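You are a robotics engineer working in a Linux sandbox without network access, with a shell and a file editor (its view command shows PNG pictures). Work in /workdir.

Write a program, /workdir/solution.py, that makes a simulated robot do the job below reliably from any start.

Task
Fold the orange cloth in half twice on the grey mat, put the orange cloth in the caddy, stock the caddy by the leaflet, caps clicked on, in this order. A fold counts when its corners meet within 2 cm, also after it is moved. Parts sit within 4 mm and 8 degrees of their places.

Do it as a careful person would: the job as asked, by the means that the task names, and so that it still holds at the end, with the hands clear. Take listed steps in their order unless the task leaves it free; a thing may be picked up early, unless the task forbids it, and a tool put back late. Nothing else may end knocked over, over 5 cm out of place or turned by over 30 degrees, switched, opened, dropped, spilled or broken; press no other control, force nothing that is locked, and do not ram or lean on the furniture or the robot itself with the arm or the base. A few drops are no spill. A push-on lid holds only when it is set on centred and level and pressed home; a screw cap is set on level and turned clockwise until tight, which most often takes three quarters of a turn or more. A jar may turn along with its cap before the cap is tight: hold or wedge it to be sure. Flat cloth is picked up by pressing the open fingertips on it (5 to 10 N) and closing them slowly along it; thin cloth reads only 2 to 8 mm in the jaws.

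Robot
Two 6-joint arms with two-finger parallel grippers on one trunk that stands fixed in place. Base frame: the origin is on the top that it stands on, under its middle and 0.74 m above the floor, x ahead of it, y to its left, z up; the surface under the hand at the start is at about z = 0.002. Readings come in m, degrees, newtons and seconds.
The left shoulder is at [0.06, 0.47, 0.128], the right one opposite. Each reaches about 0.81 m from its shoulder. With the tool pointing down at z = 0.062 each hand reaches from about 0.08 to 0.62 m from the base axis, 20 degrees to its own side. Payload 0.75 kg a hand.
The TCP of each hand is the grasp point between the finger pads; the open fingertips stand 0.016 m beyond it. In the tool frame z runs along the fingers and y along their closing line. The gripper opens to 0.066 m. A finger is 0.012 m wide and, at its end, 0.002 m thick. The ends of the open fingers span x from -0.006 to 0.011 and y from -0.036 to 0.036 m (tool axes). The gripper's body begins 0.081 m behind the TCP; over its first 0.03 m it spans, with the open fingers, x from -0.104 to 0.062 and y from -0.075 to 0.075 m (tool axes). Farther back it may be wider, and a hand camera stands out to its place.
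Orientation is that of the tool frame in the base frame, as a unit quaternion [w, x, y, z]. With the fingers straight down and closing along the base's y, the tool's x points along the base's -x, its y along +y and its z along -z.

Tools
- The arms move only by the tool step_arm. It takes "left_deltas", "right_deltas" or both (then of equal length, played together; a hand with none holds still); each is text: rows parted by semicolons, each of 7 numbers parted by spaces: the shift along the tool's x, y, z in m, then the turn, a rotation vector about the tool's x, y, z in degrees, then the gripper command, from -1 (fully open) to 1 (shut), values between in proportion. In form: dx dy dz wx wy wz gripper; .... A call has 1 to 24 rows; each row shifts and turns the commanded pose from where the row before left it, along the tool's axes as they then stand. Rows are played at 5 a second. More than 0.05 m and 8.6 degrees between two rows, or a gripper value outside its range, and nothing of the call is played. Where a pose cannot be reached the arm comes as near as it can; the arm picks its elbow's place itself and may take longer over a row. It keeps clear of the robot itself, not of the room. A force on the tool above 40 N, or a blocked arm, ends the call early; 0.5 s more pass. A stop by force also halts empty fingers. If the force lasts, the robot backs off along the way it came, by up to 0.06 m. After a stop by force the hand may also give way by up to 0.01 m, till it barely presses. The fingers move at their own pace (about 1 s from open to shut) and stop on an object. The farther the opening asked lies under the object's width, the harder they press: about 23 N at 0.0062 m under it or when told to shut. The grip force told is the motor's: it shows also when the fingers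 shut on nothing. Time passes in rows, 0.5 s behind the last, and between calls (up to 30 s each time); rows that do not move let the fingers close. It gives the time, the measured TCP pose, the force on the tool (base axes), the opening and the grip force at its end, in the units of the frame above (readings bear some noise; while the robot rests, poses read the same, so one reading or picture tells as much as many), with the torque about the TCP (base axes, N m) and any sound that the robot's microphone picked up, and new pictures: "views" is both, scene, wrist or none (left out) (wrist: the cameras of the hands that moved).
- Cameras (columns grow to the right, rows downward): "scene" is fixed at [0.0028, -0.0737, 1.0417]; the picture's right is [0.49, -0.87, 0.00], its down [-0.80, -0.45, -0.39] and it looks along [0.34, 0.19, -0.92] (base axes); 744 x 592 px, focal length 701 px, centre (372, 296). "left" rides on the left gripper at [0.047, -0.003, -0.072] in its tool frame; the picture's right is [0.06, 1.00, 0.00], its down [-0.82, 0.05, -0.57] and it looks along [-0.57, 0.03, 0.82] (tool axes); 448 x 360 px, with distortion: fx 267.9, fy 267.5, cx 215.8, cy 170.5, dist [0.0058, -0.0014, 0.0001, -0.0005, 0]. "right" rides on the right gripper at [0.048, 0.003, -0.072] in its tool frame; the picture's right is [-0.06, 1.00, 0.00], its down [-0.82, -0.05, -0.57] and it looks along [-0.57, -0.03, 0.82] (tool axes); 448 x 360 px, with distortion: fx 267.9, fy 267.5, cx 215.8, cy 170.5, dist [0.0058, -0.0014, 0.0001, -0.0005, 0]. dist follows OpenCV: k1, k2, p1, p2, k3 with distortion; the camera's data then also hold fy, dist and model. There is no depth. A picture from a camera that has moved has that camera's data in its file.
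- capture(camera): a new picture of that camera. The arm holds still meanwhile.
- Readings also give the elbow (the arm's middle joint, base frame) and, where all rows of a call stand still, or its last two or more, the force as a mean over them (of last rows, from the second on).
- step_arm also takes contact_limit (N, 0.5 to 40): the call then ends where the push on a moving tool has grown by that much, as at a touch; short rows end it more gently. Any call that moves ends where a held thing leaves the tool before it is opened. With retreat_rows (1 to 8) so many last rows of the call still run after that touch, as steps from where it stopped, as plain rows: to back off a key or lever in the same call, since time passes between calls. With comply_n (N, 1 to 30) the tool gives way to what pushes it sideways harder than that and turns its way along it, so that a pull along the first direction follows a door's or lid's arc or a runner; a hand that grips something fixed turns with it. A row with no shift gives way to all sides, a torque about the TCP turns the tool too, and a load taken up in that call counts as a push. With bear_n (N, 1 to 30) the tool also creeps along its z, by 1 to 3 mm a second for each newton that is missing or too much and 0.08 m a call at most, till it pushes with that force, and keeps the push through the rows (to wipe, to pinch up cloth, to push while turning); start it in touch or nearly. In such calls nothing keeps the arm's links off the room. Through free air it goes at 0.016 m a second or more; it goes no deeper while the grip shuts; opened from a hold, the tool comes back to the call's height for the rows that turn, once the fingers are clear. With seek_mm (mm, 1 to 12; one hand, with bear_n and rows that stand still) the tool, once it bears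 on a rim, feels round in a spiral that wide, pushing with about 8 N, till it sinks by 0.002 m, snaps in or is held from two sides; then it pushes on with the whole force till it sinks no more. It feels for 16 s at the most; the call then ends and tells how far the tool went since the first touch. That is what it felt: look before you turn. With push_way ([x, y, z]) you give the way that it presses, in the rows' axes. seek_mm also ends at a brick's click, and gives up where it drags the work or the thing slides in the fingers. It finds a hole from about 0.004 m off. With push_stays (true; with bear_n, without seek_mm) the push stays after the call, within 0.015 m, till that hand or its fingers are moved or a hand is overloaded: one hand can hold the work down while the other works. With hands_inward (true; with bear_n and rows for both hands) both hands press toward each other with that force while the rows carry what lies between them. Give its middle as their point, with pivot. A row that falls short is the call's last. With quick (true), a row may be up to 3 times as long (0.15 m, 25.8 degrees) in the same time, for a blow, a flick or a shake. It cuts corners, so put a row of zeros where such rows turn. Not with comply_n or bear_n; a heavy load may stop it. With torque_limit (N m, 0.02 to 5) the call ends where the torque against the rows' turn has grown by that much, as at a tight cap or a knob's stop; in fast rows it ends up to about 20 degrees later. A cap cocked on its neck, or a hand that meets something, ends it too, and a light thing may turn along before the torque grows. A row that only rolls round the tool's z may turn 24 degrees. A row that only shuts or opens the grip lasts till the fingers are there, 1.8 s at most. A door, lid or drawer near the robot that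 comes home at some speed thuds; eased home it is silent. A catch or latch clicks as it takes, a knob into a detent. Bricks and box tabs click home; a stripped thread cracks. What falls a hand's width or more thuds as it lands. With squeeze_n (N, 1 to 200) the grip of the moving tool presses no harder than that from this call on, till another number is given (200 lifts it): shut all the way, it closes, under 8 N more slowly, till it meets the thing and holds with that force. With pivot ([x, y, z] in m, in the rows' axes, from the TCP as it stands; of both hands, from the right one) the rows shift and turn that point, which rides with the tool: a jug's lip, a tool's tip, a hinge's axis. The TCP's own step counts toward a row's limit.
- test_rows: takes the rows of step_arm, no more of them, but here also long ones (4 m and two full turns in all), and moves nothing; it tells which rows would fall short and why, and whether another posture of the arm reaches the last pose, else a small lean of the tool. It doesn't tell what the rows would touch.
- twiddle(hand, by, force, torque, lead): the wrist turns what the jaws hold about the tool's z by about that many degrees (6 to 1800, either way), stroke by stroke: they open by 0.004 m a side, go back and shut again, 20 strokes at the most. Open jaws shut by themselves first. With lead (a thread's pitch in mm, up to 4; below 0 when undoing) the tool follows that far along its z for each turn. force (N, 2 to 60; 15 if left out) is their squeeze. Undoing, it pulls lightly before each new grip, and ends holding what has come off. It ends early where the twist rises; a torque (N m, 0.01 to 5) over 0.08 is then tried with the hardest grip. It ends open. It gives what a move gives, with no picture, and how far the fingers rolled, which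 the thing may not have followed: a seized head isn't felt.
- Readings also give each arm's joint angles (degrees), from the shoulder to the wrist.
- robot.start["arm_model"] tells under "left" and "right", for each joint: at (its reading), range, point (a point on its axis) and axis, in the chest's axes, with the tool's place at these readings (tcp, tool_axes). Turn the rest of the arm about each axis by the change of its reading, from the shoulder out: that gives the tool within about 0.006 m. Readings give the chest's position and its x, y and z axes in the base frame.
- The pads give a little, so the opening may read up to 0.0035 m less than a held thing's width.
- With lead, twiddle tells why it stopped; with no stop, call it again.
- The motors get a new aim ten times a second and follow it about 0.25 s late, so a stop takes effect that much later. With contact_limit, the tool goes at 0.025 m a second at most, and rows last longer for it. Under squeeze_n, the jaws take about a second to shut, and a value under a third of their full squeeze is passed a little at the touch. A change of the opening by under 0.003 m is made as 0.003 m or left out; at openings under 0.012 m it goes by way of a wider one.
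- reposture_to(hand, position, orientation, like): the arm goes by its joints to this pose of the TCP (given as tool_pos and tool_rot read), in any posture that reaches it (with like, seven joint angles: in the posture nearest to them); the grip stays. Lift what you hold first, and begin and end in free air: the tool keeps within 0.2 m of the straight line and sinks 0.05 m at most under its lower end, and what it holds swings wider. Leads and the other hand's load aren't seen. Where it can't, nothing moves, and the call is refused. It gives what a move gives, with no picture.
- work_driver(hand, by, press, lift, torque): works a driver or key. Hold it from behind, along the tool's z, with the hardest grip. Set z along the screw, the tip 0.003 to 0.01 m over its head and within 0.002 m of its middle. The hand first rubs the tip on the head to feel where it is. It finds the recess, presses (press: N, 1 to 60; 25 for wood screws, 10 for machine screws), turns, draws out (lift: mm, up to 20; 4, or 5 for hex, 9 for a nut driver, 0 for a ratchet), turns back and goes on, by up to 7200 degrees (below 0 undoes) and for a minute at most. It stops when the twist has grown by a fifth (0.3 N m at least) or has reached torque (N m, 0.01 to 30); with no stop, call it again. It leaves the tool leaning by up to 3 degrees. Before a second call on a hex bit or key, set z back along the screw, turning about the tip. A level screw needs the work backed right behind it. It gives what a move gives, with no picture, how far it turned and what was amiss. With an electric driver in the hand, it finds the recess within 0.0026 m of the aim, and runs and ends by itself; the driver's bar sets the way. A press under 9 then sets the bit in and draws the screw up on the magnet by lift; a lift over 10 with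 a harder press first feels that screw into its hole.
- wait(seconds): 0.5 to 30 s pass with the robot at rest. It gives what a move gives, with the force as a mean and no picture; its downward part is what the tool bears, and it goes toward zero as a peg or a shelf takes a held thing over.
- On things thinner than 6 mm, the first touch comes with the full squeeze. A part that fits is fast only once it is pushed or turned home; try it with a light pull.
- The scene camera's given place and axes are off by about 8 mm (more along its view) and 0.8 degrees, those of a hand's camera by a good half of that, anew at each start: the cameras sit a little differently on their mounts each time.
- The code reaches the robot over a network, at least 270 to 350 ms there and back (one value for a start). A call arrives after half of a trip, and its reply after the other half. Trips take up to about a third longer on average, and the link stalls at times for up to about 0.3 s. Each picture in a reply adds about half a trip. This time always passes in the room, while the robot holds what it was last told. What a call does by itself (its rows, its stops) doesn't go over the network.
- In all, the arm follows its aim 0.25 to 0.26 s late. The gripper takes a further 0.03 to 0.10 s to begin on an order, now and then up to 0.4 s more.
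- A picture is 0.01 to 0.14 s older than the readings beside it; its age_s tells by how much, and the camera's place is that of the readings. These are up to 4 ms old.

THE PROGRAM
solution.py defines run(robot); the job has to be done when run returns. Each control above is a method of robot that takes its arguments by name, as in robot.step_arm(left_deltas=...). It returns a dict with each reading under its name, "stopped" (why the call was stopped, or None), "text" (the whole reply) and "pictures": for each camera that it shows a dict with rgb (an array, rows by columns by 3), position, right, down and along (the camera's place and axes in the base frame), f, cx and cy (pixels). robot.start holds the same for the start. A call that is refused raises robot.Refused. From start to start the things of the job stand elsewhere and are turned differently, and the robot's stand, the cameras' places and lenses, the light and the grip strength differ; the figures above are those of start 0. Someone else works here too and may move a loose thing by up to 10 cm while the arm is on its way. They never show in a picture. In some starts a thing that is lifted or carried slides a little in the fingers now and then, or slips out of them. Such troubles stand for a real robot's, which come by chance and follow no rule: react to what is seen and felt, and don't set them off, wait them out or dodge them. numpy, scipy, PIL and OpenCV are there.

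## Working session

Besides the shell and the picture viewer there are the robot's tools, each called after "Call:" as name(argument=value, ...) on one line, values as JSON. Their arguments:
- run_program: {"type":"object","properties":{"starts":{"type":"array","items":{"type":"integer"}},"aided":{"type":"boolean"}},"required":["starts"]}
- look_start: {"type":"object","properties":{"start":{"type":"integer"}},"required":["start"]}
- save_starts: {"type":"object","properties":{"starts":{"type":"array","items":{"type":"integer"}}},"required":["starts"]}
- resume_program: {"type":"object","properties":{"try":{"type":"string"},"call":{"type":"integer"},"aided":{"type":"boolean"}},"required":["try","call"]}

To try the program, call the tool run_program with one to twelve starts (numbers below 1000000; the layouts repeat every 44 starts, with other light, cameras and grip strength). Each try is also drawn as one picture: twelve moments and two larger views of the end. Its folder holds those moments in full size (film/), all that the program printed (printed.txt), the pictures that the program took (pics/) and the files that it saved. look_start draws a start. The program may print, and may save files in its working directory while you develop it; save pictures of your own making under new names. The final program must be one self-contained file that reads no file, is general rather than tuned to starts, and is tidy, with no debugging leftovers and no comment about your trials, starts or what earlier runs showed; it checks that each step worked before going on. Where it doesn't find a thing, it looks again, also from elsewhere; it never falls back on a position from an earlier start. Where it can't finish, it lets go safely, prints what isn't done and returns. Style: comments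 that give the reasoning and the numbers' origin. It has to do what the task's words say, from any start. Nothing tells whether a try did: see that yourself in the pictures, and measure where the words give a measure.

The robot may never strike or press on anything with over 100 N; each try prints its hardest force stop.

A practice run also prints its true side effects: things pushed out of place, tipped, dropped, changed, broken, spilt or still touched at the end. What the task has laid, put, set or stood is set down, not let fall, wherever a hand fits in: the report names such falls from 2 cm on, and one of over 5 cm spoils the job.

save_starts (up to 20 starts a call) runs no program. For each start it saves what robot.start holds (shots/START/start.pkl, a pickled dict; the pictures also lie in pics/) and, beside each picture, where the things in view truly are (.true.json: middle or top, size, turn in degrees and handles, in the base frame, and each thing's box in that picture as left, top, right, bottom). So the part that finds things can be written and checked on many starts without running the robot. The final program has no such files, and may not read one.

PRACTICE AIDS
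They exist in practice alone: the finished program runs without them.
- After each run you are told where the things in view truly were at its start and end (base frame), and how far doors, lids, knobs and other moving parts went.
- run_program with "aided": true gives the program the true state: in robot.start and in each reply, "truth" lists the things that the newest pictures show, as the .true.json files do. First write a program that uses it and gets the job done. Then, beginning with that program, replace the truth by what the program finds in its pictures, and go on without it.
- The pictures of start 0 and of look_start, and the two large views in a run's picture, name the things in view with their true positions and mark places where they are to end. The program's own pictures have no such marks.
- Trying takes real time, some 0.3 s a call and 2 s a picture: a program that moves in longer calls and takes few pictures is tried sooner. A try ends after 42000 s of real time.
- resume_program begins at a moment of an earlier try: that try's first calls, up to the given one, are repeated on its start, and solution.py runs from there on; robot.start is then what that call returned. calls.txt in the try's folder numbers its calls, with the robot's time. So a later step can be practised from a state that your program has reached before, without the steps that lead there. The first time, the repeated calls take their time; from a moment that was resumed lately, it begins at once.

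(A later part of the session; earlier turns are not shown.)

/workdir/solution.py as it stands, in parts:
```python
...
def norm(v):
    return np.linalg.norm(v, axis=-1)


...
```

Call:
run_program(starts=[336,337,338,339,340,341,342,343,344,345])

```text
start 336: the program ran to its end; ended at 882 s after 355 calls; force stops 0; side effects: none; picture: runs/194_start336/film.png
truly, at the start (base frame, m): orange cloth middle [0.42, -0.222, 0.02], its own corners [[0.317, -0.196, 0.006], [0.374, -0.253, 0.003], [0.51, -0.303, 0.005], [0.472, -0.116, 0.014]], 29% lying open; grey mat top [0.375, -0.145, 0.002], turned -90.0 degrees; caddy top [0.446, 0.2, 0.004], turned -90.0 degrees; white spray bottle middle [0.082, 0.113, 0.048], turned -115.0 degrees; red air blower middle [0.221, 0.18, 0.059], turned 69.0 degrees; yellow swab tube middle [0.444, 0.399, 0.039], turned 101.0 degrees; green putty pot middle [0.145, 0.134, 0.022], turned 16.0 degrees; blue bottle cap middle [0.386, 0.371, 0.015], turned -39.0 degrees; green pot lid middle [0.115, 0.269, 0.008], turned 134.0 degrees; teal cleaning caddy middle [0.415, 0.2, 0.017], turned -90.0 degrees; leaflet middle [0.644, 0.285, 0.133], turned -90.0 degrees
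truly, at the end (base frame, m): orange cloth middle [0.451, 0.214, 0.008], its own corners [[0.4, 0.135, 0.007], [0.401, 0.135, 0.014], [0.406, 0.137, 0.014], [0.405, 0.134, 0.005]], 26% lying open; grey mat top [0.375, -0.145, 0.002], turned -90.0 degrees; caddy top [0.446, 0.2, 0.004], turned -90.0 degrees; white spray bottle middle [0.321, 0.27, 0.052], turned -166.0 degrees; green putty pot middle [0.319, 0.131, 0.026], turned 27.0 degrees; black tube cap middle [0.322, 0.171, 0.081], turned -110.0 degrees; green pot lid middle [0.319, 0.131, 0.048], turned 126.0 degrees; red data lead middle [0.233, -0.453, 0.002]; yellow data lead middle [0.33, -0.453, 0.002]; red data plug middle [0.257, -0.545, 0.004], turned 90.0 degrees; yellow data plug middle [0.306, -0.545, 0.004], turned 90.0 degrees; red data plug middle [0.209, -0.545, 0.004], turned 90.0 degrees; yellow data plug middle [0.354, -0.545, 0.004], turned 90.0 degrees; blue data lead middle [0.427, -0.453, 0.002]; blue data plug middle [0.403, -0.545, 0.004], turned 90.0 degrees; teal cleaning caddy middle [0.415, 0.2, 0.017], turned -90.0 degrees

start 337: the program ran to its end; ended at 3097 s after 1230 calls; force stops 0; side effects: none; picture: runs/194_start337/film.png
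truly, at the start (base frame, m): orange cloth middle [0.435, -0.134, 0.019], its own corners [[0.32, -0.126, 0.003], [0.383, -0.17, 0.003], [0.484, -0.237, 0.003], [0.503, -0.011, 0.004]], 41% lying open; grey mat top [0.375, -0.145, 0.002], turned -90.0 degrees; caddy top [0.446, 0.2, 0.004], turned -90.0 degrees; white spray bottle middle [0.096, 0.248, 0.048], turned -63.0 degrees; red air blower middle [0.238, 0.086, 0.059], turned 36.0 degrees; yellow swab tube middle [0.18, 0.255, 0.039], turned 150.0 degrees; green putty pot middle [0.167, 0.11, 0.022], turned 8.0 degrees; blue bottle cap middle [0.445, 0.49, 0.015], turned -136.0 degrees; black tube cap middle [0.406, 0.35, 0.009], turned 55.0 degrees; green pot lid middle [0.495, 0.36, 0.008], turned -22.0 degrees; teal cleaning caddy middle [0.415, 0.2, 0.017], turned -90.0 degrees; leaflet middle [0.644, 0.285, 0.133], turned -90.0 degrees
truly, at the end (base frame, m): orange cloth middle [0.453, 0.22, 0.009], its own corners [[0.393, 0.146, 0.011], [0.395, 0.151, 0.01], [0.393, 0.151, 0.009], [0.397, 0.145, 0.015]], 25% lying open; grey mat top [0.375, -0.145, 0.002], turned -90.0 degrees; green putty pot middle [0.325, 0.125, 0.026], turned 20.0 degrees; black tube cap middle [0.324, 0.166, 0.081], turned 37.0 degrees; green pot lid middle [0.325, 0.125, 0.048], turned -152.0 degrees; red data lead middle [0.233, -0.453, 0.002]; yellow data lead middle [0.33, -0.453, 0.002]; red data plug middle [0.257, -0.545, 0.004], turned 90.0 degrees; yellow data plug middle [0.306, -0.545, 0.004], turned 90.0 degrees; red data plug middle [0.209, -0.545, 0.004], turned 90.0 degrees; yellow data plug middle [0.354, -0.545, 0.004], turned 90.0 degrees; blue data lead middle [0.427, -0.453, 0.002]; blue data plug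 middle [0.403, -0.545, 0.004], turned 90.0 degrees; teal cleaning caddy middle [0.417, 0.198, 0.017], turned -89.0 degrees; blue data plug middle [0.451, -0.545, 0.004], turned 90.0 degrees; leaflet middle [0.644, 0.285, 0.133], turned -90.0 degrees

start 338: the program ran to its end; ended at 902 s after 356 calls; force stops 0; side effects: none; picture: runs/194_start338/film.png
truly, at the start (base frame, m): orange cloth middle [0.416, -0.237, 0.02], its own corners [[0.307, -0.212, 0.009], [0.371, -0.271, 0.003], [0.483, -0.318, 0.003], [0.46, -0.115, 0.004]], 34% lying open; grey mat top [0.375, -0.195, 0.002], turned -90.0 degrees; caddy top [0.377, 0.14, 0.005], turned -10.0 degrees; white spray bottle middle [0.358, 0.37, 0.048], turned 158.0 degrees; red air blower middle [0.099, 0.088, 0.059], turned 126.0 degrees; green putty pot middle [0.136, 0.215, 0.022], turned 131.0 degrees; blue bottle cap middle [0.447, 0.283, 0.015], turned -98.0 degrees; black tube cap middle [0.44, 0.327, 0.009], turned -89.0 degrees; green pot lid middle [0.132, -0.082, 0.008], turned -154.0 degrees; teal cleaning caddy middle [0.372, 0.11, 0.018], turned -10.0 degrees; leaflet middle [0.644, 0.235, 0.133], turned -90.0 degrees
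truly, at the end (base frame, m): orange cloth middle [0.37, 0.16, 0.009], its own corners [[0.295, 0.099, 0.01], [0.299, 0.104, 0.018], [0.304, 0.1, 0.018], [0.297, 0.099, 0.006]], 26% lying open; grey mat top [0.375, -0.195, 0.002], turned -90.0 degrees; caddy top [0.378, 0.141, 0.005], turned -10.0 degrees; white spray bottle middle [0.287, 0.032, 0.054], turned 113.0 degrees; red air blower middle [0.339, 0.021, 0.065], turned -89.0 degrees; yellow swab tube middle [0.386, 0.013, 0.045], turned -14.0 degrees; green putty pot middle [0.427, 0.005, 0.028], turned 3.0 degrees; blue bottle cap middle [0.287, 0.032, 0.093], turned 11.0 degrees; black tube cap middle [0.386, 0.013, 0.083], turned 88.0 degrees; green pot lid middle [0.427, 0.005, 0.05], turned -126.0 degrees; red data lead middle [0.233, -0.503, 0.002]; yellow data lead middle [0.33, -0.503, 0.002]; yellow data plug middle [0.306, -0.595, 0.004], turned 90.0 degrees; blue data lead middle [0.427, -0.503, 0.002]; yellow data plug middle [0.354, -0.595, 0.004], turned 90.0 degrees; blue data plug middle [0.403, -0.595, 0.004], turned 90.0 degrees

start 339: the program ran to its end; ended at 1448 s after 564 calls; force stops 0; side effects: none; picture: runs/194_start339/film.png
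truly, at the start (base frame, m): orange cloth middle [0.441, -0.073, 0.02], its own corners [[0.327, -0.066, 0.007], [0.399, -0.112, 0.003], [0.522, -0.149, 0.004], [0.481, 0.056, 0.004]], 35% lying open; grey mat top [0.375, -0.145, 0.002], turned -90.0 degrees; caddy top [0.446, 0.2, 0.004], turned -90.0 degrees; white spray bottle middle [0.126, 0.123, 0.048], turned -122.0 degrees; red air blower middle [0.462, 0.408, 0.059], turned 39.0 degrees; yellow swab tube middle [0.297, 0.396, 0.039], turned 16.0 degrees; green putty pot middle [0.228, 0.396, 0.022], turned -33.0 degrees; blue bottle cap middle [0.482, 0.336, 0.015], turned -76.0 degrees; black tube cap middle [0.395, 0.335, 0.009], turned -88.0 degrees; green pot lid middle [0.138, 0.237, 0.008], turned -139.0 degrees; teal cleaning caddy middle [0.415, 0.2, 0.017], turned -90.0 degrees; leaflet middle [0.646, 0.321, 0.133], turned -90.0 degrees
truly, at the end (base frame, m): orange cloth middle [0.446, 0.22, 0.008], its own corners [[0.389, 0.146, 0.008], [0.398, 0.158, 0.006], [0.389, 0.146, 0.011], [0.395, 0.146, 0.017]], 26% lying open; grey mat top [0.375, -0.145, 0.002], turned -90.0 degrees; caddy top [0.445, 0.2, 0.004], turned -90.0 degrees; white spray bottle middle [0.32, 0.271, 0.052], turned -86.0 degrees; red air blower middle [0.319, 0.219, 0.063], turned -8.0 degrees; yellow swab tube middle [0.32, 0.172, 0.043], turned 125.0 degrees; green putty pot middle [0.319, 0.13, 0.026], turned -78.0 degrees; blue bottle cap middle [0.32, 0.271, 0.091], turned -8.0 degrees; black tube cap middle [0.32, 0.172, 0.081], turned 105.0 degrees; green pot lid middle [0.319, 0.13, 0.048], turned -156.0 degrees; red data lead middle [0.233, -0.453, 0.002]; yellow data lead middle [0.33, -0.453, 0.002];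 red data plug middle [0.257, -0.545, 0.004], turned 90.0 degrees; yellow data plug middle [0.306, -0.545, 0.004], turned 90.0 degrees; red data plug middle [0.209, -0.545, 0.004], turned 90.0 degrees; yellow data plug middle [0.354, -0.545, 0.004], turned 90.0 degrees

start 340: the program ran to its end; ended at 831 s after 363 calls; force stops 0; side effects: none; picture: runs/194_start340/film.png
truly, at the start (base frame, m): orange cloth middle [0.441, -0.127, 0.02], its own corners [[0.327, -0.12, 0.007], [0.404, -0.16, 0.003], [0.539, -0.203, 0.004], [0.462, -0.003, 0.004]], 34% lying open; grey mat top [0.375, -0.145, 0.002], turned -90.0 degrees; caddy top [0.419, 0.138, 0.006], turned -169.0 degrees; white spray bottle middle [0.331, 0.438, 0.048], turned 117.0 degrees; red air blower middle [0.125, 0.137, 0.059], turned -59.0 degrees; yellow swab tube middle [0.178, 0.363, 0.039], turned -121.0 degrees; green putty pot middle [0.115, 0.003, 0.022], turned 111.0 degrees; blue bottle cap middle [0.492, 0.383, 0.015], turned -62.0 degrees; black tube cap middle [0.249, 0.382, 0.009], turned -50.0 degrees; green pot lid middle [0.252, 0.194, 0.008], turned 166.0 degrees; blue data lead middle [0.427, -0.453, 0.002]; blue data plug middle [0.403, -0.545, 0.004], turned 90.0 degrees; yellow data lead middle [0.33, -0.453, 0.002]; yellow data plug middle [0.354, -0.545, 0.004], turned 90.0 degrees; blue data plug middle [0.451, -0.545, 0.004], turned 90.0 degrees; teal cleaning caddy middle [0.413, 0.168, 0.018], turned -169.0 degrees
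truly, at the end (base frame, m): orange cloth middle [0.419, 0.158, 0.01], its own corners [[0.371, 0.077, 0.007], [0.388, 0.075, 0.027], [0.387, 0.075, 0.007], [0.387, 0.075, 0.01]], 26% lying open; grey mat top [0.375, -0.145, 0.002], turned -90.0 degrees; caddy top [0.418, 0.138, 0.006], turned -169.0 degrees; white spray bottle middle [0.462, 0.275, 0.052], turned 84.0 degrees; red air blower middle [0.412, 0.266, 0.063], turned 10.0 degrees; yellow swab tube middle [0.367, 0.256, 0.043], turned -75.0 degrees; green putty pot middle [0.325, 0.246, 0.026], turned 160.0 degrees; blue bottle cap middle [0.462, 0.275, 0.091], turned -43.0 degrees; black tube cap middle [0.367, 0.256, 0.081], turned -19.0 degrees; green pot lid middle [0.325, 0.246, 0.048], turned -169.0 degrees; red data lead middle [0.233, -0.453, 0.002]; yellow data lead middle [0.33, -0.453, 0.002]; red data plug middle [0.257, -0.545, 0.004], turned 90.0 degrees; yellow data plug middle [0.306, -0.545, 0.004], turned 90.0 degrees; yellow data plug middle [0.354, -0.545, 0.004], turned 90.0 degrees; blue data lead middle [0.427, -0.453, 0.002]

start 341: the program ran to its end; ended at 829 s after 345 calls; force stops 0; side effects: none; picture: runs/194_start341/film.png
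truly, at the start (base frame, m): orange cloth middle [0.423, -0.124, 0.019], its own corners [[0.315, -0.112, 0.003], [0.374, -0.168, 0.003], [0.51, -0.21, 0.004], [0.496, 0.0, 0.004]], 41% lying open; grey mat top [0.375, -0.095, 0.002], turned -90.0 degrees; caddy top [0.446, 0.25, 0.004], turned -90.0 degrees; white spray bottle middle [0.229, 0.172, 0.048], turned -164.0 degrees; red air blower middle [0.202, 0.439, 0.059], turned -178.0 degrees; yellow swab tube middle [0.119, 0.083, 0.039], turned 36.0 degrees; green putty pot middle [0.187, 0.25, 0.022], turned 145.0 degrees; blue bottle cap middle [0.436, 0.535, 0.015], turned -80.0 degrees; black tube cap middle [0.211, 0.33, 0.009], turned -41.0 degrees; green pot lid middle [0.383, 0.452, 0.008], turned -81.0 degrees; blue data plug middle [0.403, -0.495, 0.004], turned 90.0 degrees; yellow data plug middle [0.354, -0.495, 0.004], turned 90.0 degrees; blue data plug middle [0.451, -0.495, 0.004], turned 90.0 degrees; blue data lead middle [0.427, -0.403, 0.002]; yellow data lead middle [0.33, -0.403, 0.002]; teal cleaning caddy middle [0.415, 0.25, 0.017], turned -90.0 degrees
truly, at the end (base frame, m): orange cloth middle [0.452, 0.27, 0.008], its own corners [[0.389, 0.197, 0.009], [0.4, 0.195, 0.012], [0.397, 0.197, 0.005], [0.401, 0.199, 0.007]], 26% lying open; grey mat top [0.375, -0.095, 0.002], turned -90.0 degrees; caddy top [0.446, 0.25, 0.004], turned -90.0 degrees; white spray bottle middle [0.32, 0.322, 0.052], turned -134.0 degrees; red air blower middle [0.32, 0.271, 0.063], turned 146.0 degrees; yellow swab tube middle [0.322, 0.222, 0.043], turned -136.0 degrees; green putty pot middle [0.32, 0.181, 0.026], turned 149.0 degrees; blue bottle cap middle [0.32, 0.322, 0.091], turned -112.0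 degrees; black tube cap middle [0.322, 0.222, 0.081], turned -41.0 degrees; green pot lid middle [0.32, 0.181, 0.048], turned -155.0 degrees; red data plug middle [0.257, -0.495, 0.004], turned 90.0 degrees; yellow data plug middle [0.306, -0.495, 0.004], turned 90.0 degrees; red data lead middle [0.233, -0.403, 0.002]; yellow data lead middle [0.33, -0.403, 0.002]; yellow data plug middle [0.354, -0.495, 0.004], turned 90.0 degrees; teal cleaning caddy middle [0.415, 0.25, 0.017], turned -90.0 degrees

start 342: the program ran to its end; ended at 927 s after 392 calls; force stops 0; side effects: none; picture: runs/194_start342/film.png
truly, at the start (base frame, m): orange cloth middle [0.446, -0.198, 0.021], its own corners [[0.336, -0.189, 0.012], [0.408, -0.218, 0.003], [0.551, -0.254, 0.003], [0.492, -0.093, 0.013]], 29% lying open; grey mat top [0.375, -0.145, 0.002], turned -90.0 degrees; caddy top [0.446, 0.2, 0.004], turned -90.0 degrees; white spray bottle middle [0.109, 0.064, 0.048], turned 138.0 degrees; red air blower middle [0.505, 0.344, 0.059], turned 17.0 degrees; yellow swab tube middle [0.099, 0.128, 0.039], turned -109.0 degrees; green putty pot middle [0.178, 0.313, 0.022], turned 70.0 degrees; blue bottle cap middle [0.465, 0.407, 0.015], turned -154.0 degrees; black tube cap middle [0.41, 0.396, 0.009], turned 90.0 degrees; green pot lid middle [0.246, 0.211, 0.008], turned 51.0 degrees; teal cleaning caddy middle [0.415, 0.2, 0.017], turned -90.0 degrees; leaflet middle [0.644, 0.285, 0.133], turned -90.0 degrees
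truly, at the end (base frame, m): orange cloth middle [0.445, 0.22, 0.008], its own corners [[0.388, 0.153, 0.006], [0.382, 0.147, 0.009], [0.382, 0.146, 0.011], [0.392, 0.149, 0.005]], 26% lying open; grey mat top [0.375, -0.145, 0.002], turned -90.0 degrees; caddy top [0.446, 0.2, 0.004], turned -90.0 degrees; white spray bottle middle [0.32, 0.271, 0.052], turned 38.0 degrees; red air blower middle [0.319, 0.22, 0.063], turned 29.0 degrees; yellow swab tube middle [0.321, 0.172, 0.043], turned 66.0 degrees; green putty pot middle [0.32, 0.13, 0.026], turned 60.0 degrees; blue bottle cap middle [0.32, 0.271, 0.091], turned 96.0 degrees; black tube cap middle [0.321, 0.172, 0.081], turned 16.0 degrees; green pot lid middle [0.32, 0.13, 0.048], turned 121.0 degrees; yellow data lead middle [0.33, -0.453, 0.002]; red data lead middle [0.233, -0.453, 0.002]; yellow data plug middle [0.306, -0.545, 0.004], turned 90.0 degrees; red data plug middle [0.257, -0.545, 0.004], turned 90.0 degrees; yellow data plug middle [0.354, -0.545, 0.004], turned 90.0 degrees; red data plug middle [0.209, -0.545, 0.004], turned 90.0 degrees

start 343: the program ran to its end; ended at 1769 s after 677 calls; force stops 0; side effects: none; picture: runs/194_start343/film.png
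truly, at the start (base frame, m): orange cloth middle [0.43, -0.171, 0.021], its own corners [[0.319, -0.168, 0.009], [0.385, -0.209, 0.003], [0.524, -0.246, 0.007], [0.48, -0.056, 0.004]], 33% lying open; grey mat top [0.375, -0.145, 0.002], turned -90.0 degrees; caddy top [0.446, 0.2, 0.004], turned -90.0 degrees; white spray bottle middle [0.312, 0.349, 0.048], turned -177.0 degrees; red air blower middle [0.233, 0.215, 0.059], turned 56.0 degrees; yellow swab tube middle [0.069, 0.178, 0.039], turned 64.0 degrees; green putty pot middle [0.163, 0.309, 0.022], turned -138.0 degrees; blue bottle cap middle [0.396, 0.36, 0.015], turned 75.0 degrees; black tube cap middle [0.32, 0.403, 0.009], turned -176.0 degrees; green pot lid middle [0.249, 0.378, 0.008], turned -57.0 degrees; blue data lead middle [0.427, -0.453, 0.002]; yellow data lead middle [0.33, -0.453, 0.002]; blue data plug middle [0.403, -0.545, 0.004], turned 90.0 degrees; yellow data plug middle [0.354, -0.545, 0.004], turned 90.0 degrees; blue data plug middle [0.451, -0.545, 0.004], turned 90.0 degrees; yellow data plug middle [0.306, -0.545, 0.004], turned 90.0 degrees
truly, at the end (base frame, m): orange cloth middle [0.447, 0.216, 0.009], its own corners [[0.39, 0.14, 0.01], [0.401, 0.135, 0.013], [0.403, 0.135, 0.017], [0.398, 0.139, 0.009]], 26% lying open; grey mat top [0.375, -0.145, 0.002], turned -90.0 degrees; caddy top [0.446, 0.2, 0.004], turned -90.0 degrees; white spray bottle middle [0.321, 0.269, 0.052], turned 170.0 degrees; red air blower middle [0.32, 0.218, 0.063], turned 88.0 degrees; yellow swab tube middle [0.32, 0.171, 0.043], turned -115.0 degrees; green putty pot middle [0.322, 0.127, 0.026], turned -141.0 degrees; blue bottle cap middle [0.321, 0.269, 0.091], turned 37.0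 degrees; black tube cap middle [0.32, 0.171, 0.081], turned 119.0 degrees; green pot lid middle [0.322, 0.127, 0.048], turned -114.0 degrees; red data lead middle [0.233, -0.453, 0.002]; yellow data lead middle [0.33, -0.453, 0.002]; red data plug middle [0.257, -0.545, 0.004], turned 90.0 degrees; yellow data plug middle [0.306, -0.545, 0.004], turned 90.0 degrees; red data plug middle [0.209, -0.545, 0.004], turned 90.0 degrees; yellow data plug middle [0.354, -0.545, 0.004], turned 90.0 degrees

start 344: the program ran to its end; ended at 887 s after 373 calls; force stops 0; side effects: none; picture: runs/194_start344/film.png
truly, at the start (base frame, m): orange cloth middle [0.405, -0.069, 0.018], its own corners [[0.295, -0.092, 0.003], [0.369, -0.11, 0.005], [0.481, -0.152, 0.004], [0.432, 0.074, 0.004]], 42% lying open; grey mat top [0.375, -0.095, 0.002], turned -90.0 degrees; caddy top [0.446, 0.25, 0.004], turned -90.0 degrees; white spray bottle middle [0.323, 0.429, 0.048], turned 17.0 degrees; red air blower middle [0.458, 0.466, 0.059], turned 12.0 degrees; yellow swab tube middle [0.118, 0.095, 0.039], turned -67.0 degrees; green putty pot middle [0.246, 0.29, 0.022], turned 116.0 degrees; blue bottle cap middle [0.422, 0.404, 0.015], turned -94.0 degrees; black tube cap middle [0.269, 0.458, 0.009], turned -130.0 degrees; green pot lid middle [0.028, 0.191, 0.008], turned 49.0 degrees; teal cleaning caddy middle [0.415, 0.25, 0.017], turned -90.0 degrees; leaflet middle [0.644, 0.335, 0.133], turned -90.0 degrees
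truly, at the end (base frame, m): orange cloth middle [0.448, 0.268, 0.008], its own corners [[0.394, 0.194, 0.009], [0.401, 0.189, 0.01], [0.393, 0.192, 0.005], [0.393, 0.193, 0.007]], 25% lying open; grey mat top [0.375, -0.095, 0.002], turned -90.0 degrees; caddy top [0.446, 0.25, 0.004], turned -90.0 degrees; white spray bottle middle [0.32, 0.322, 0.052], turned -5.0 degrees; red air blower middle [0.32, 0.271, 0.063], turned -36.0 degrees; yellow swab tube middle [0.322, 0.222, 0.043], turned -61.0 degrees; green putty pot middle [0.322, 0.181, 0.026], turned 33.0 degrees; blue bottle cap middle [0.32, 0.322, 0.091], turned -35.0 degrees; black tube cap middle [0.322, 0.222, 0.081], turned 150.0 degrees; green pot lid middle [0.322, 0.181, 0.048], turned 68.0 degrees; red data plug middle [0.257, -0.495, 0.004], turned 90.0 degrees; yellow data plug middle [0.306, -0.495, 0.004], turned 90.0 degrees; red data lead middle [0.233, -0.403, 0.002]; yellow data lead middle [0.33, -0.403, 0.002]; red data plug middle [0.209, -0.495, 0.004], turned 90.0 degrees; yellow data plug middle [0.354, -0.495, 0.004], turned 90.0 degrees

start 345: the program ran to its end; ended at 902 s after 372 calls; force stops 0; side effects: none; picture: runs/194_start345/film.png
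truly, at the start (base frame, m): orange cloth middle [0.451, -0.199, 0.019], its own corners [[0.338, -0.173, 0.007], [0.405, -0.22, 0.003], [0.543, -0.277, 0.003], [0.507, -0.086, 0.004]], 35% lying open; grey mat top [0.375, -0.145, 0.002], turned -90.0 degrees; caddy top [0.446, 0.2, 0.004], turned -90.0 degrees; white spray bottle middle [0.41, 0.445, 0.048], turned 71.0 degrees; red air blower middle [0.296, 0.472, 0.059], turned -153.0 degrees; yellow swab tube middle [0.221, 0.131, 0.039], turned 7.0 degrees; green putty pot middle [0.074, 0.111, 0.022], turned 17.0 degrees; blue bottle cap middle [0.5, 0.39, 0.015], turned -14.0 degrees; black tube cap middle [0.383, 0.346, 0.009], turned -22.0 degrees; green pot lid middle [0.243, 0.236, 0.008], turned 113.0 degrees; teal cleaning caddy middle [0.415, 0.2, 0.017], turned -90.0 degrees; leaflet middle [0.644, 0.285, 0.133], turned -90.0 degrees
truly, at the end (base frame, m): orange cloth middle [0.439, 0.216, 0.009], its own corners [[0.383, 0.142, 0.009], [0.384, 0.141, 0.01], [0.377, 0.144, 0.012], [0.388, 0.142, 0.015]], 26% lying open; grey mat top [0.375, -0.145, 0.002], turned -90.0 degrees; caddy top [0.445, 0.2, 0.004], turned -90.0 degrees; white spray bottle middle [0.32, 0.269, 0.052], turned 41.0 degrees; red air blower middle [0.319, 0.219, 0.063], turned 153.0 degrees; yellow swab tube middle [0.32, 0.17, 0.043], turned 165.0 degrees; green putty pot middle [0.321, 0.13, 0.026], turned -57.0 degrees; blue bottle cap middle [0.32, 0.269, 0.091], turned 97.0 degrees; black tube cap middle [0.32, 0.17, 0.081], turned -17.0 degrees; green pot lid middle [0.321, 0.13, 0.048], turned 176.0 degrees; red data lead middle [0.233, -0.453, 0.002]; yellow data lead middle [0.33, -0.453, 0.002]; red data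 plug middle [0.257, -0.545, 0.004], turned 90.0 degrees; yellow data plug middle [0.306, -0.545, 0.004], turned 90.0 degrees; yellow data plug middle [0.354, -0.545, 0.004], turned 90.0 degrees; blue data lead middle [0.427, -0.453, 0.002]
```

```bash
cd /workdir && cmp solution.py dev/final_194.py && echo same; cat runs/194_*/printed.txt; python - <<'E'
import numpy as np, itertools, cv2, glob
C={336:[[400,135,7],[401,135,14],[406,137,14],[405,134,5]],
337:[[393,146,11],[395,151,10],[393,151,9],[397,145,15]],
338:[[295,99,10],[299,104,18],[304,100,18],[297,99,6]],
339:[[389,146,8],[398,158,6],[389,146,11],[395,146,17]],
340:[[371,77,7],[388,75,27],[387,75,7],[387,75,10]],
341:[[389,197,9],[400,195,12],[397,197,5],[401,199,7]],
342:[[388,153,6],[382,147,9],[382,146,11],[392,149,5]],
343:[[390,140,10],[401,135,13],[403,135,17],[398,139,9]],
344:[[394,194,9],[401,189,10],[393,192,5],[393,193,7]],
345:[[383,142,9],[384,141,10],[377,144,12],[388,142,15]]}
print({k:round(float(max(np.linalg.norm(a-b) for a,b in itertools.combinations(np.array(c),2))),1) for k,c in C.items()})
rows=[]
for s in (336,337):
    fs=sorted(glob.glob(f'runs/194_start{s}/pics/*_left.png'),key=lambda f:int(f.split('/')[-1].split('_')[0]))[-30:-14]
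    ims=[cv2.resize(cv2.imread(f),(224,180)) for f in fs]
    for im,f in zip(ims,fs):cv2.putText(im,f'{s} '+f.split('/')[-1][:-9],(3,14),0,.45,(0,255,255),1)
    rows+=[np.hstack(ims[:8]),np.hstack(ims[8:])]
cv2.imwrite('/tmp/e.png',np.vstack(rows))
E
```

```text
same
{336: 9.9, 337: 9.4, 338: 13.9, 339: 16.6, 340: 26.3, 341: 12.3, 342: 12.0, 343: 15.6, 344: 9.9, 345: 11.6}
```

View /tmp/e.png

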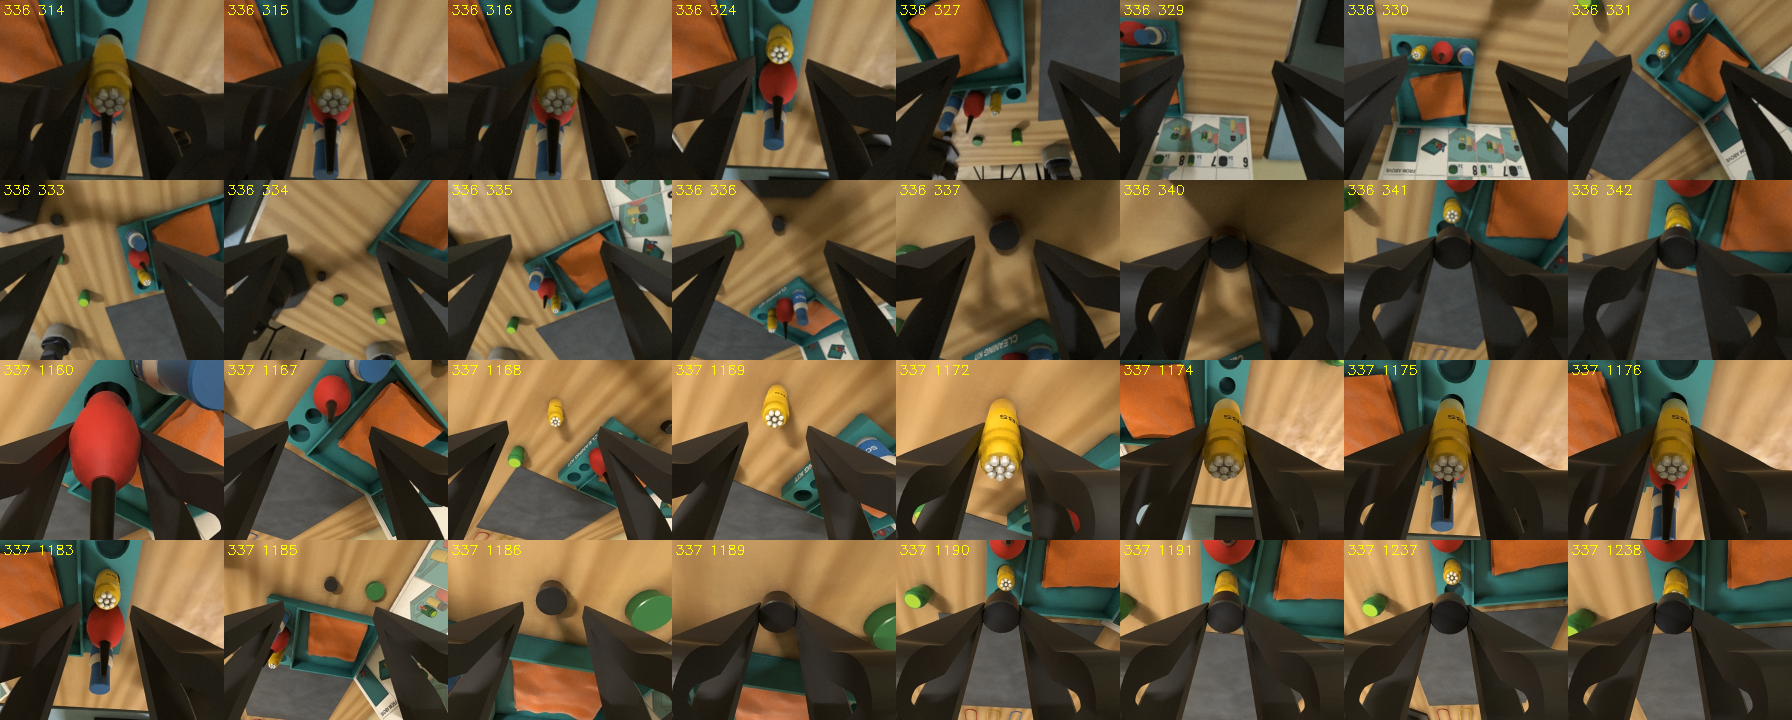

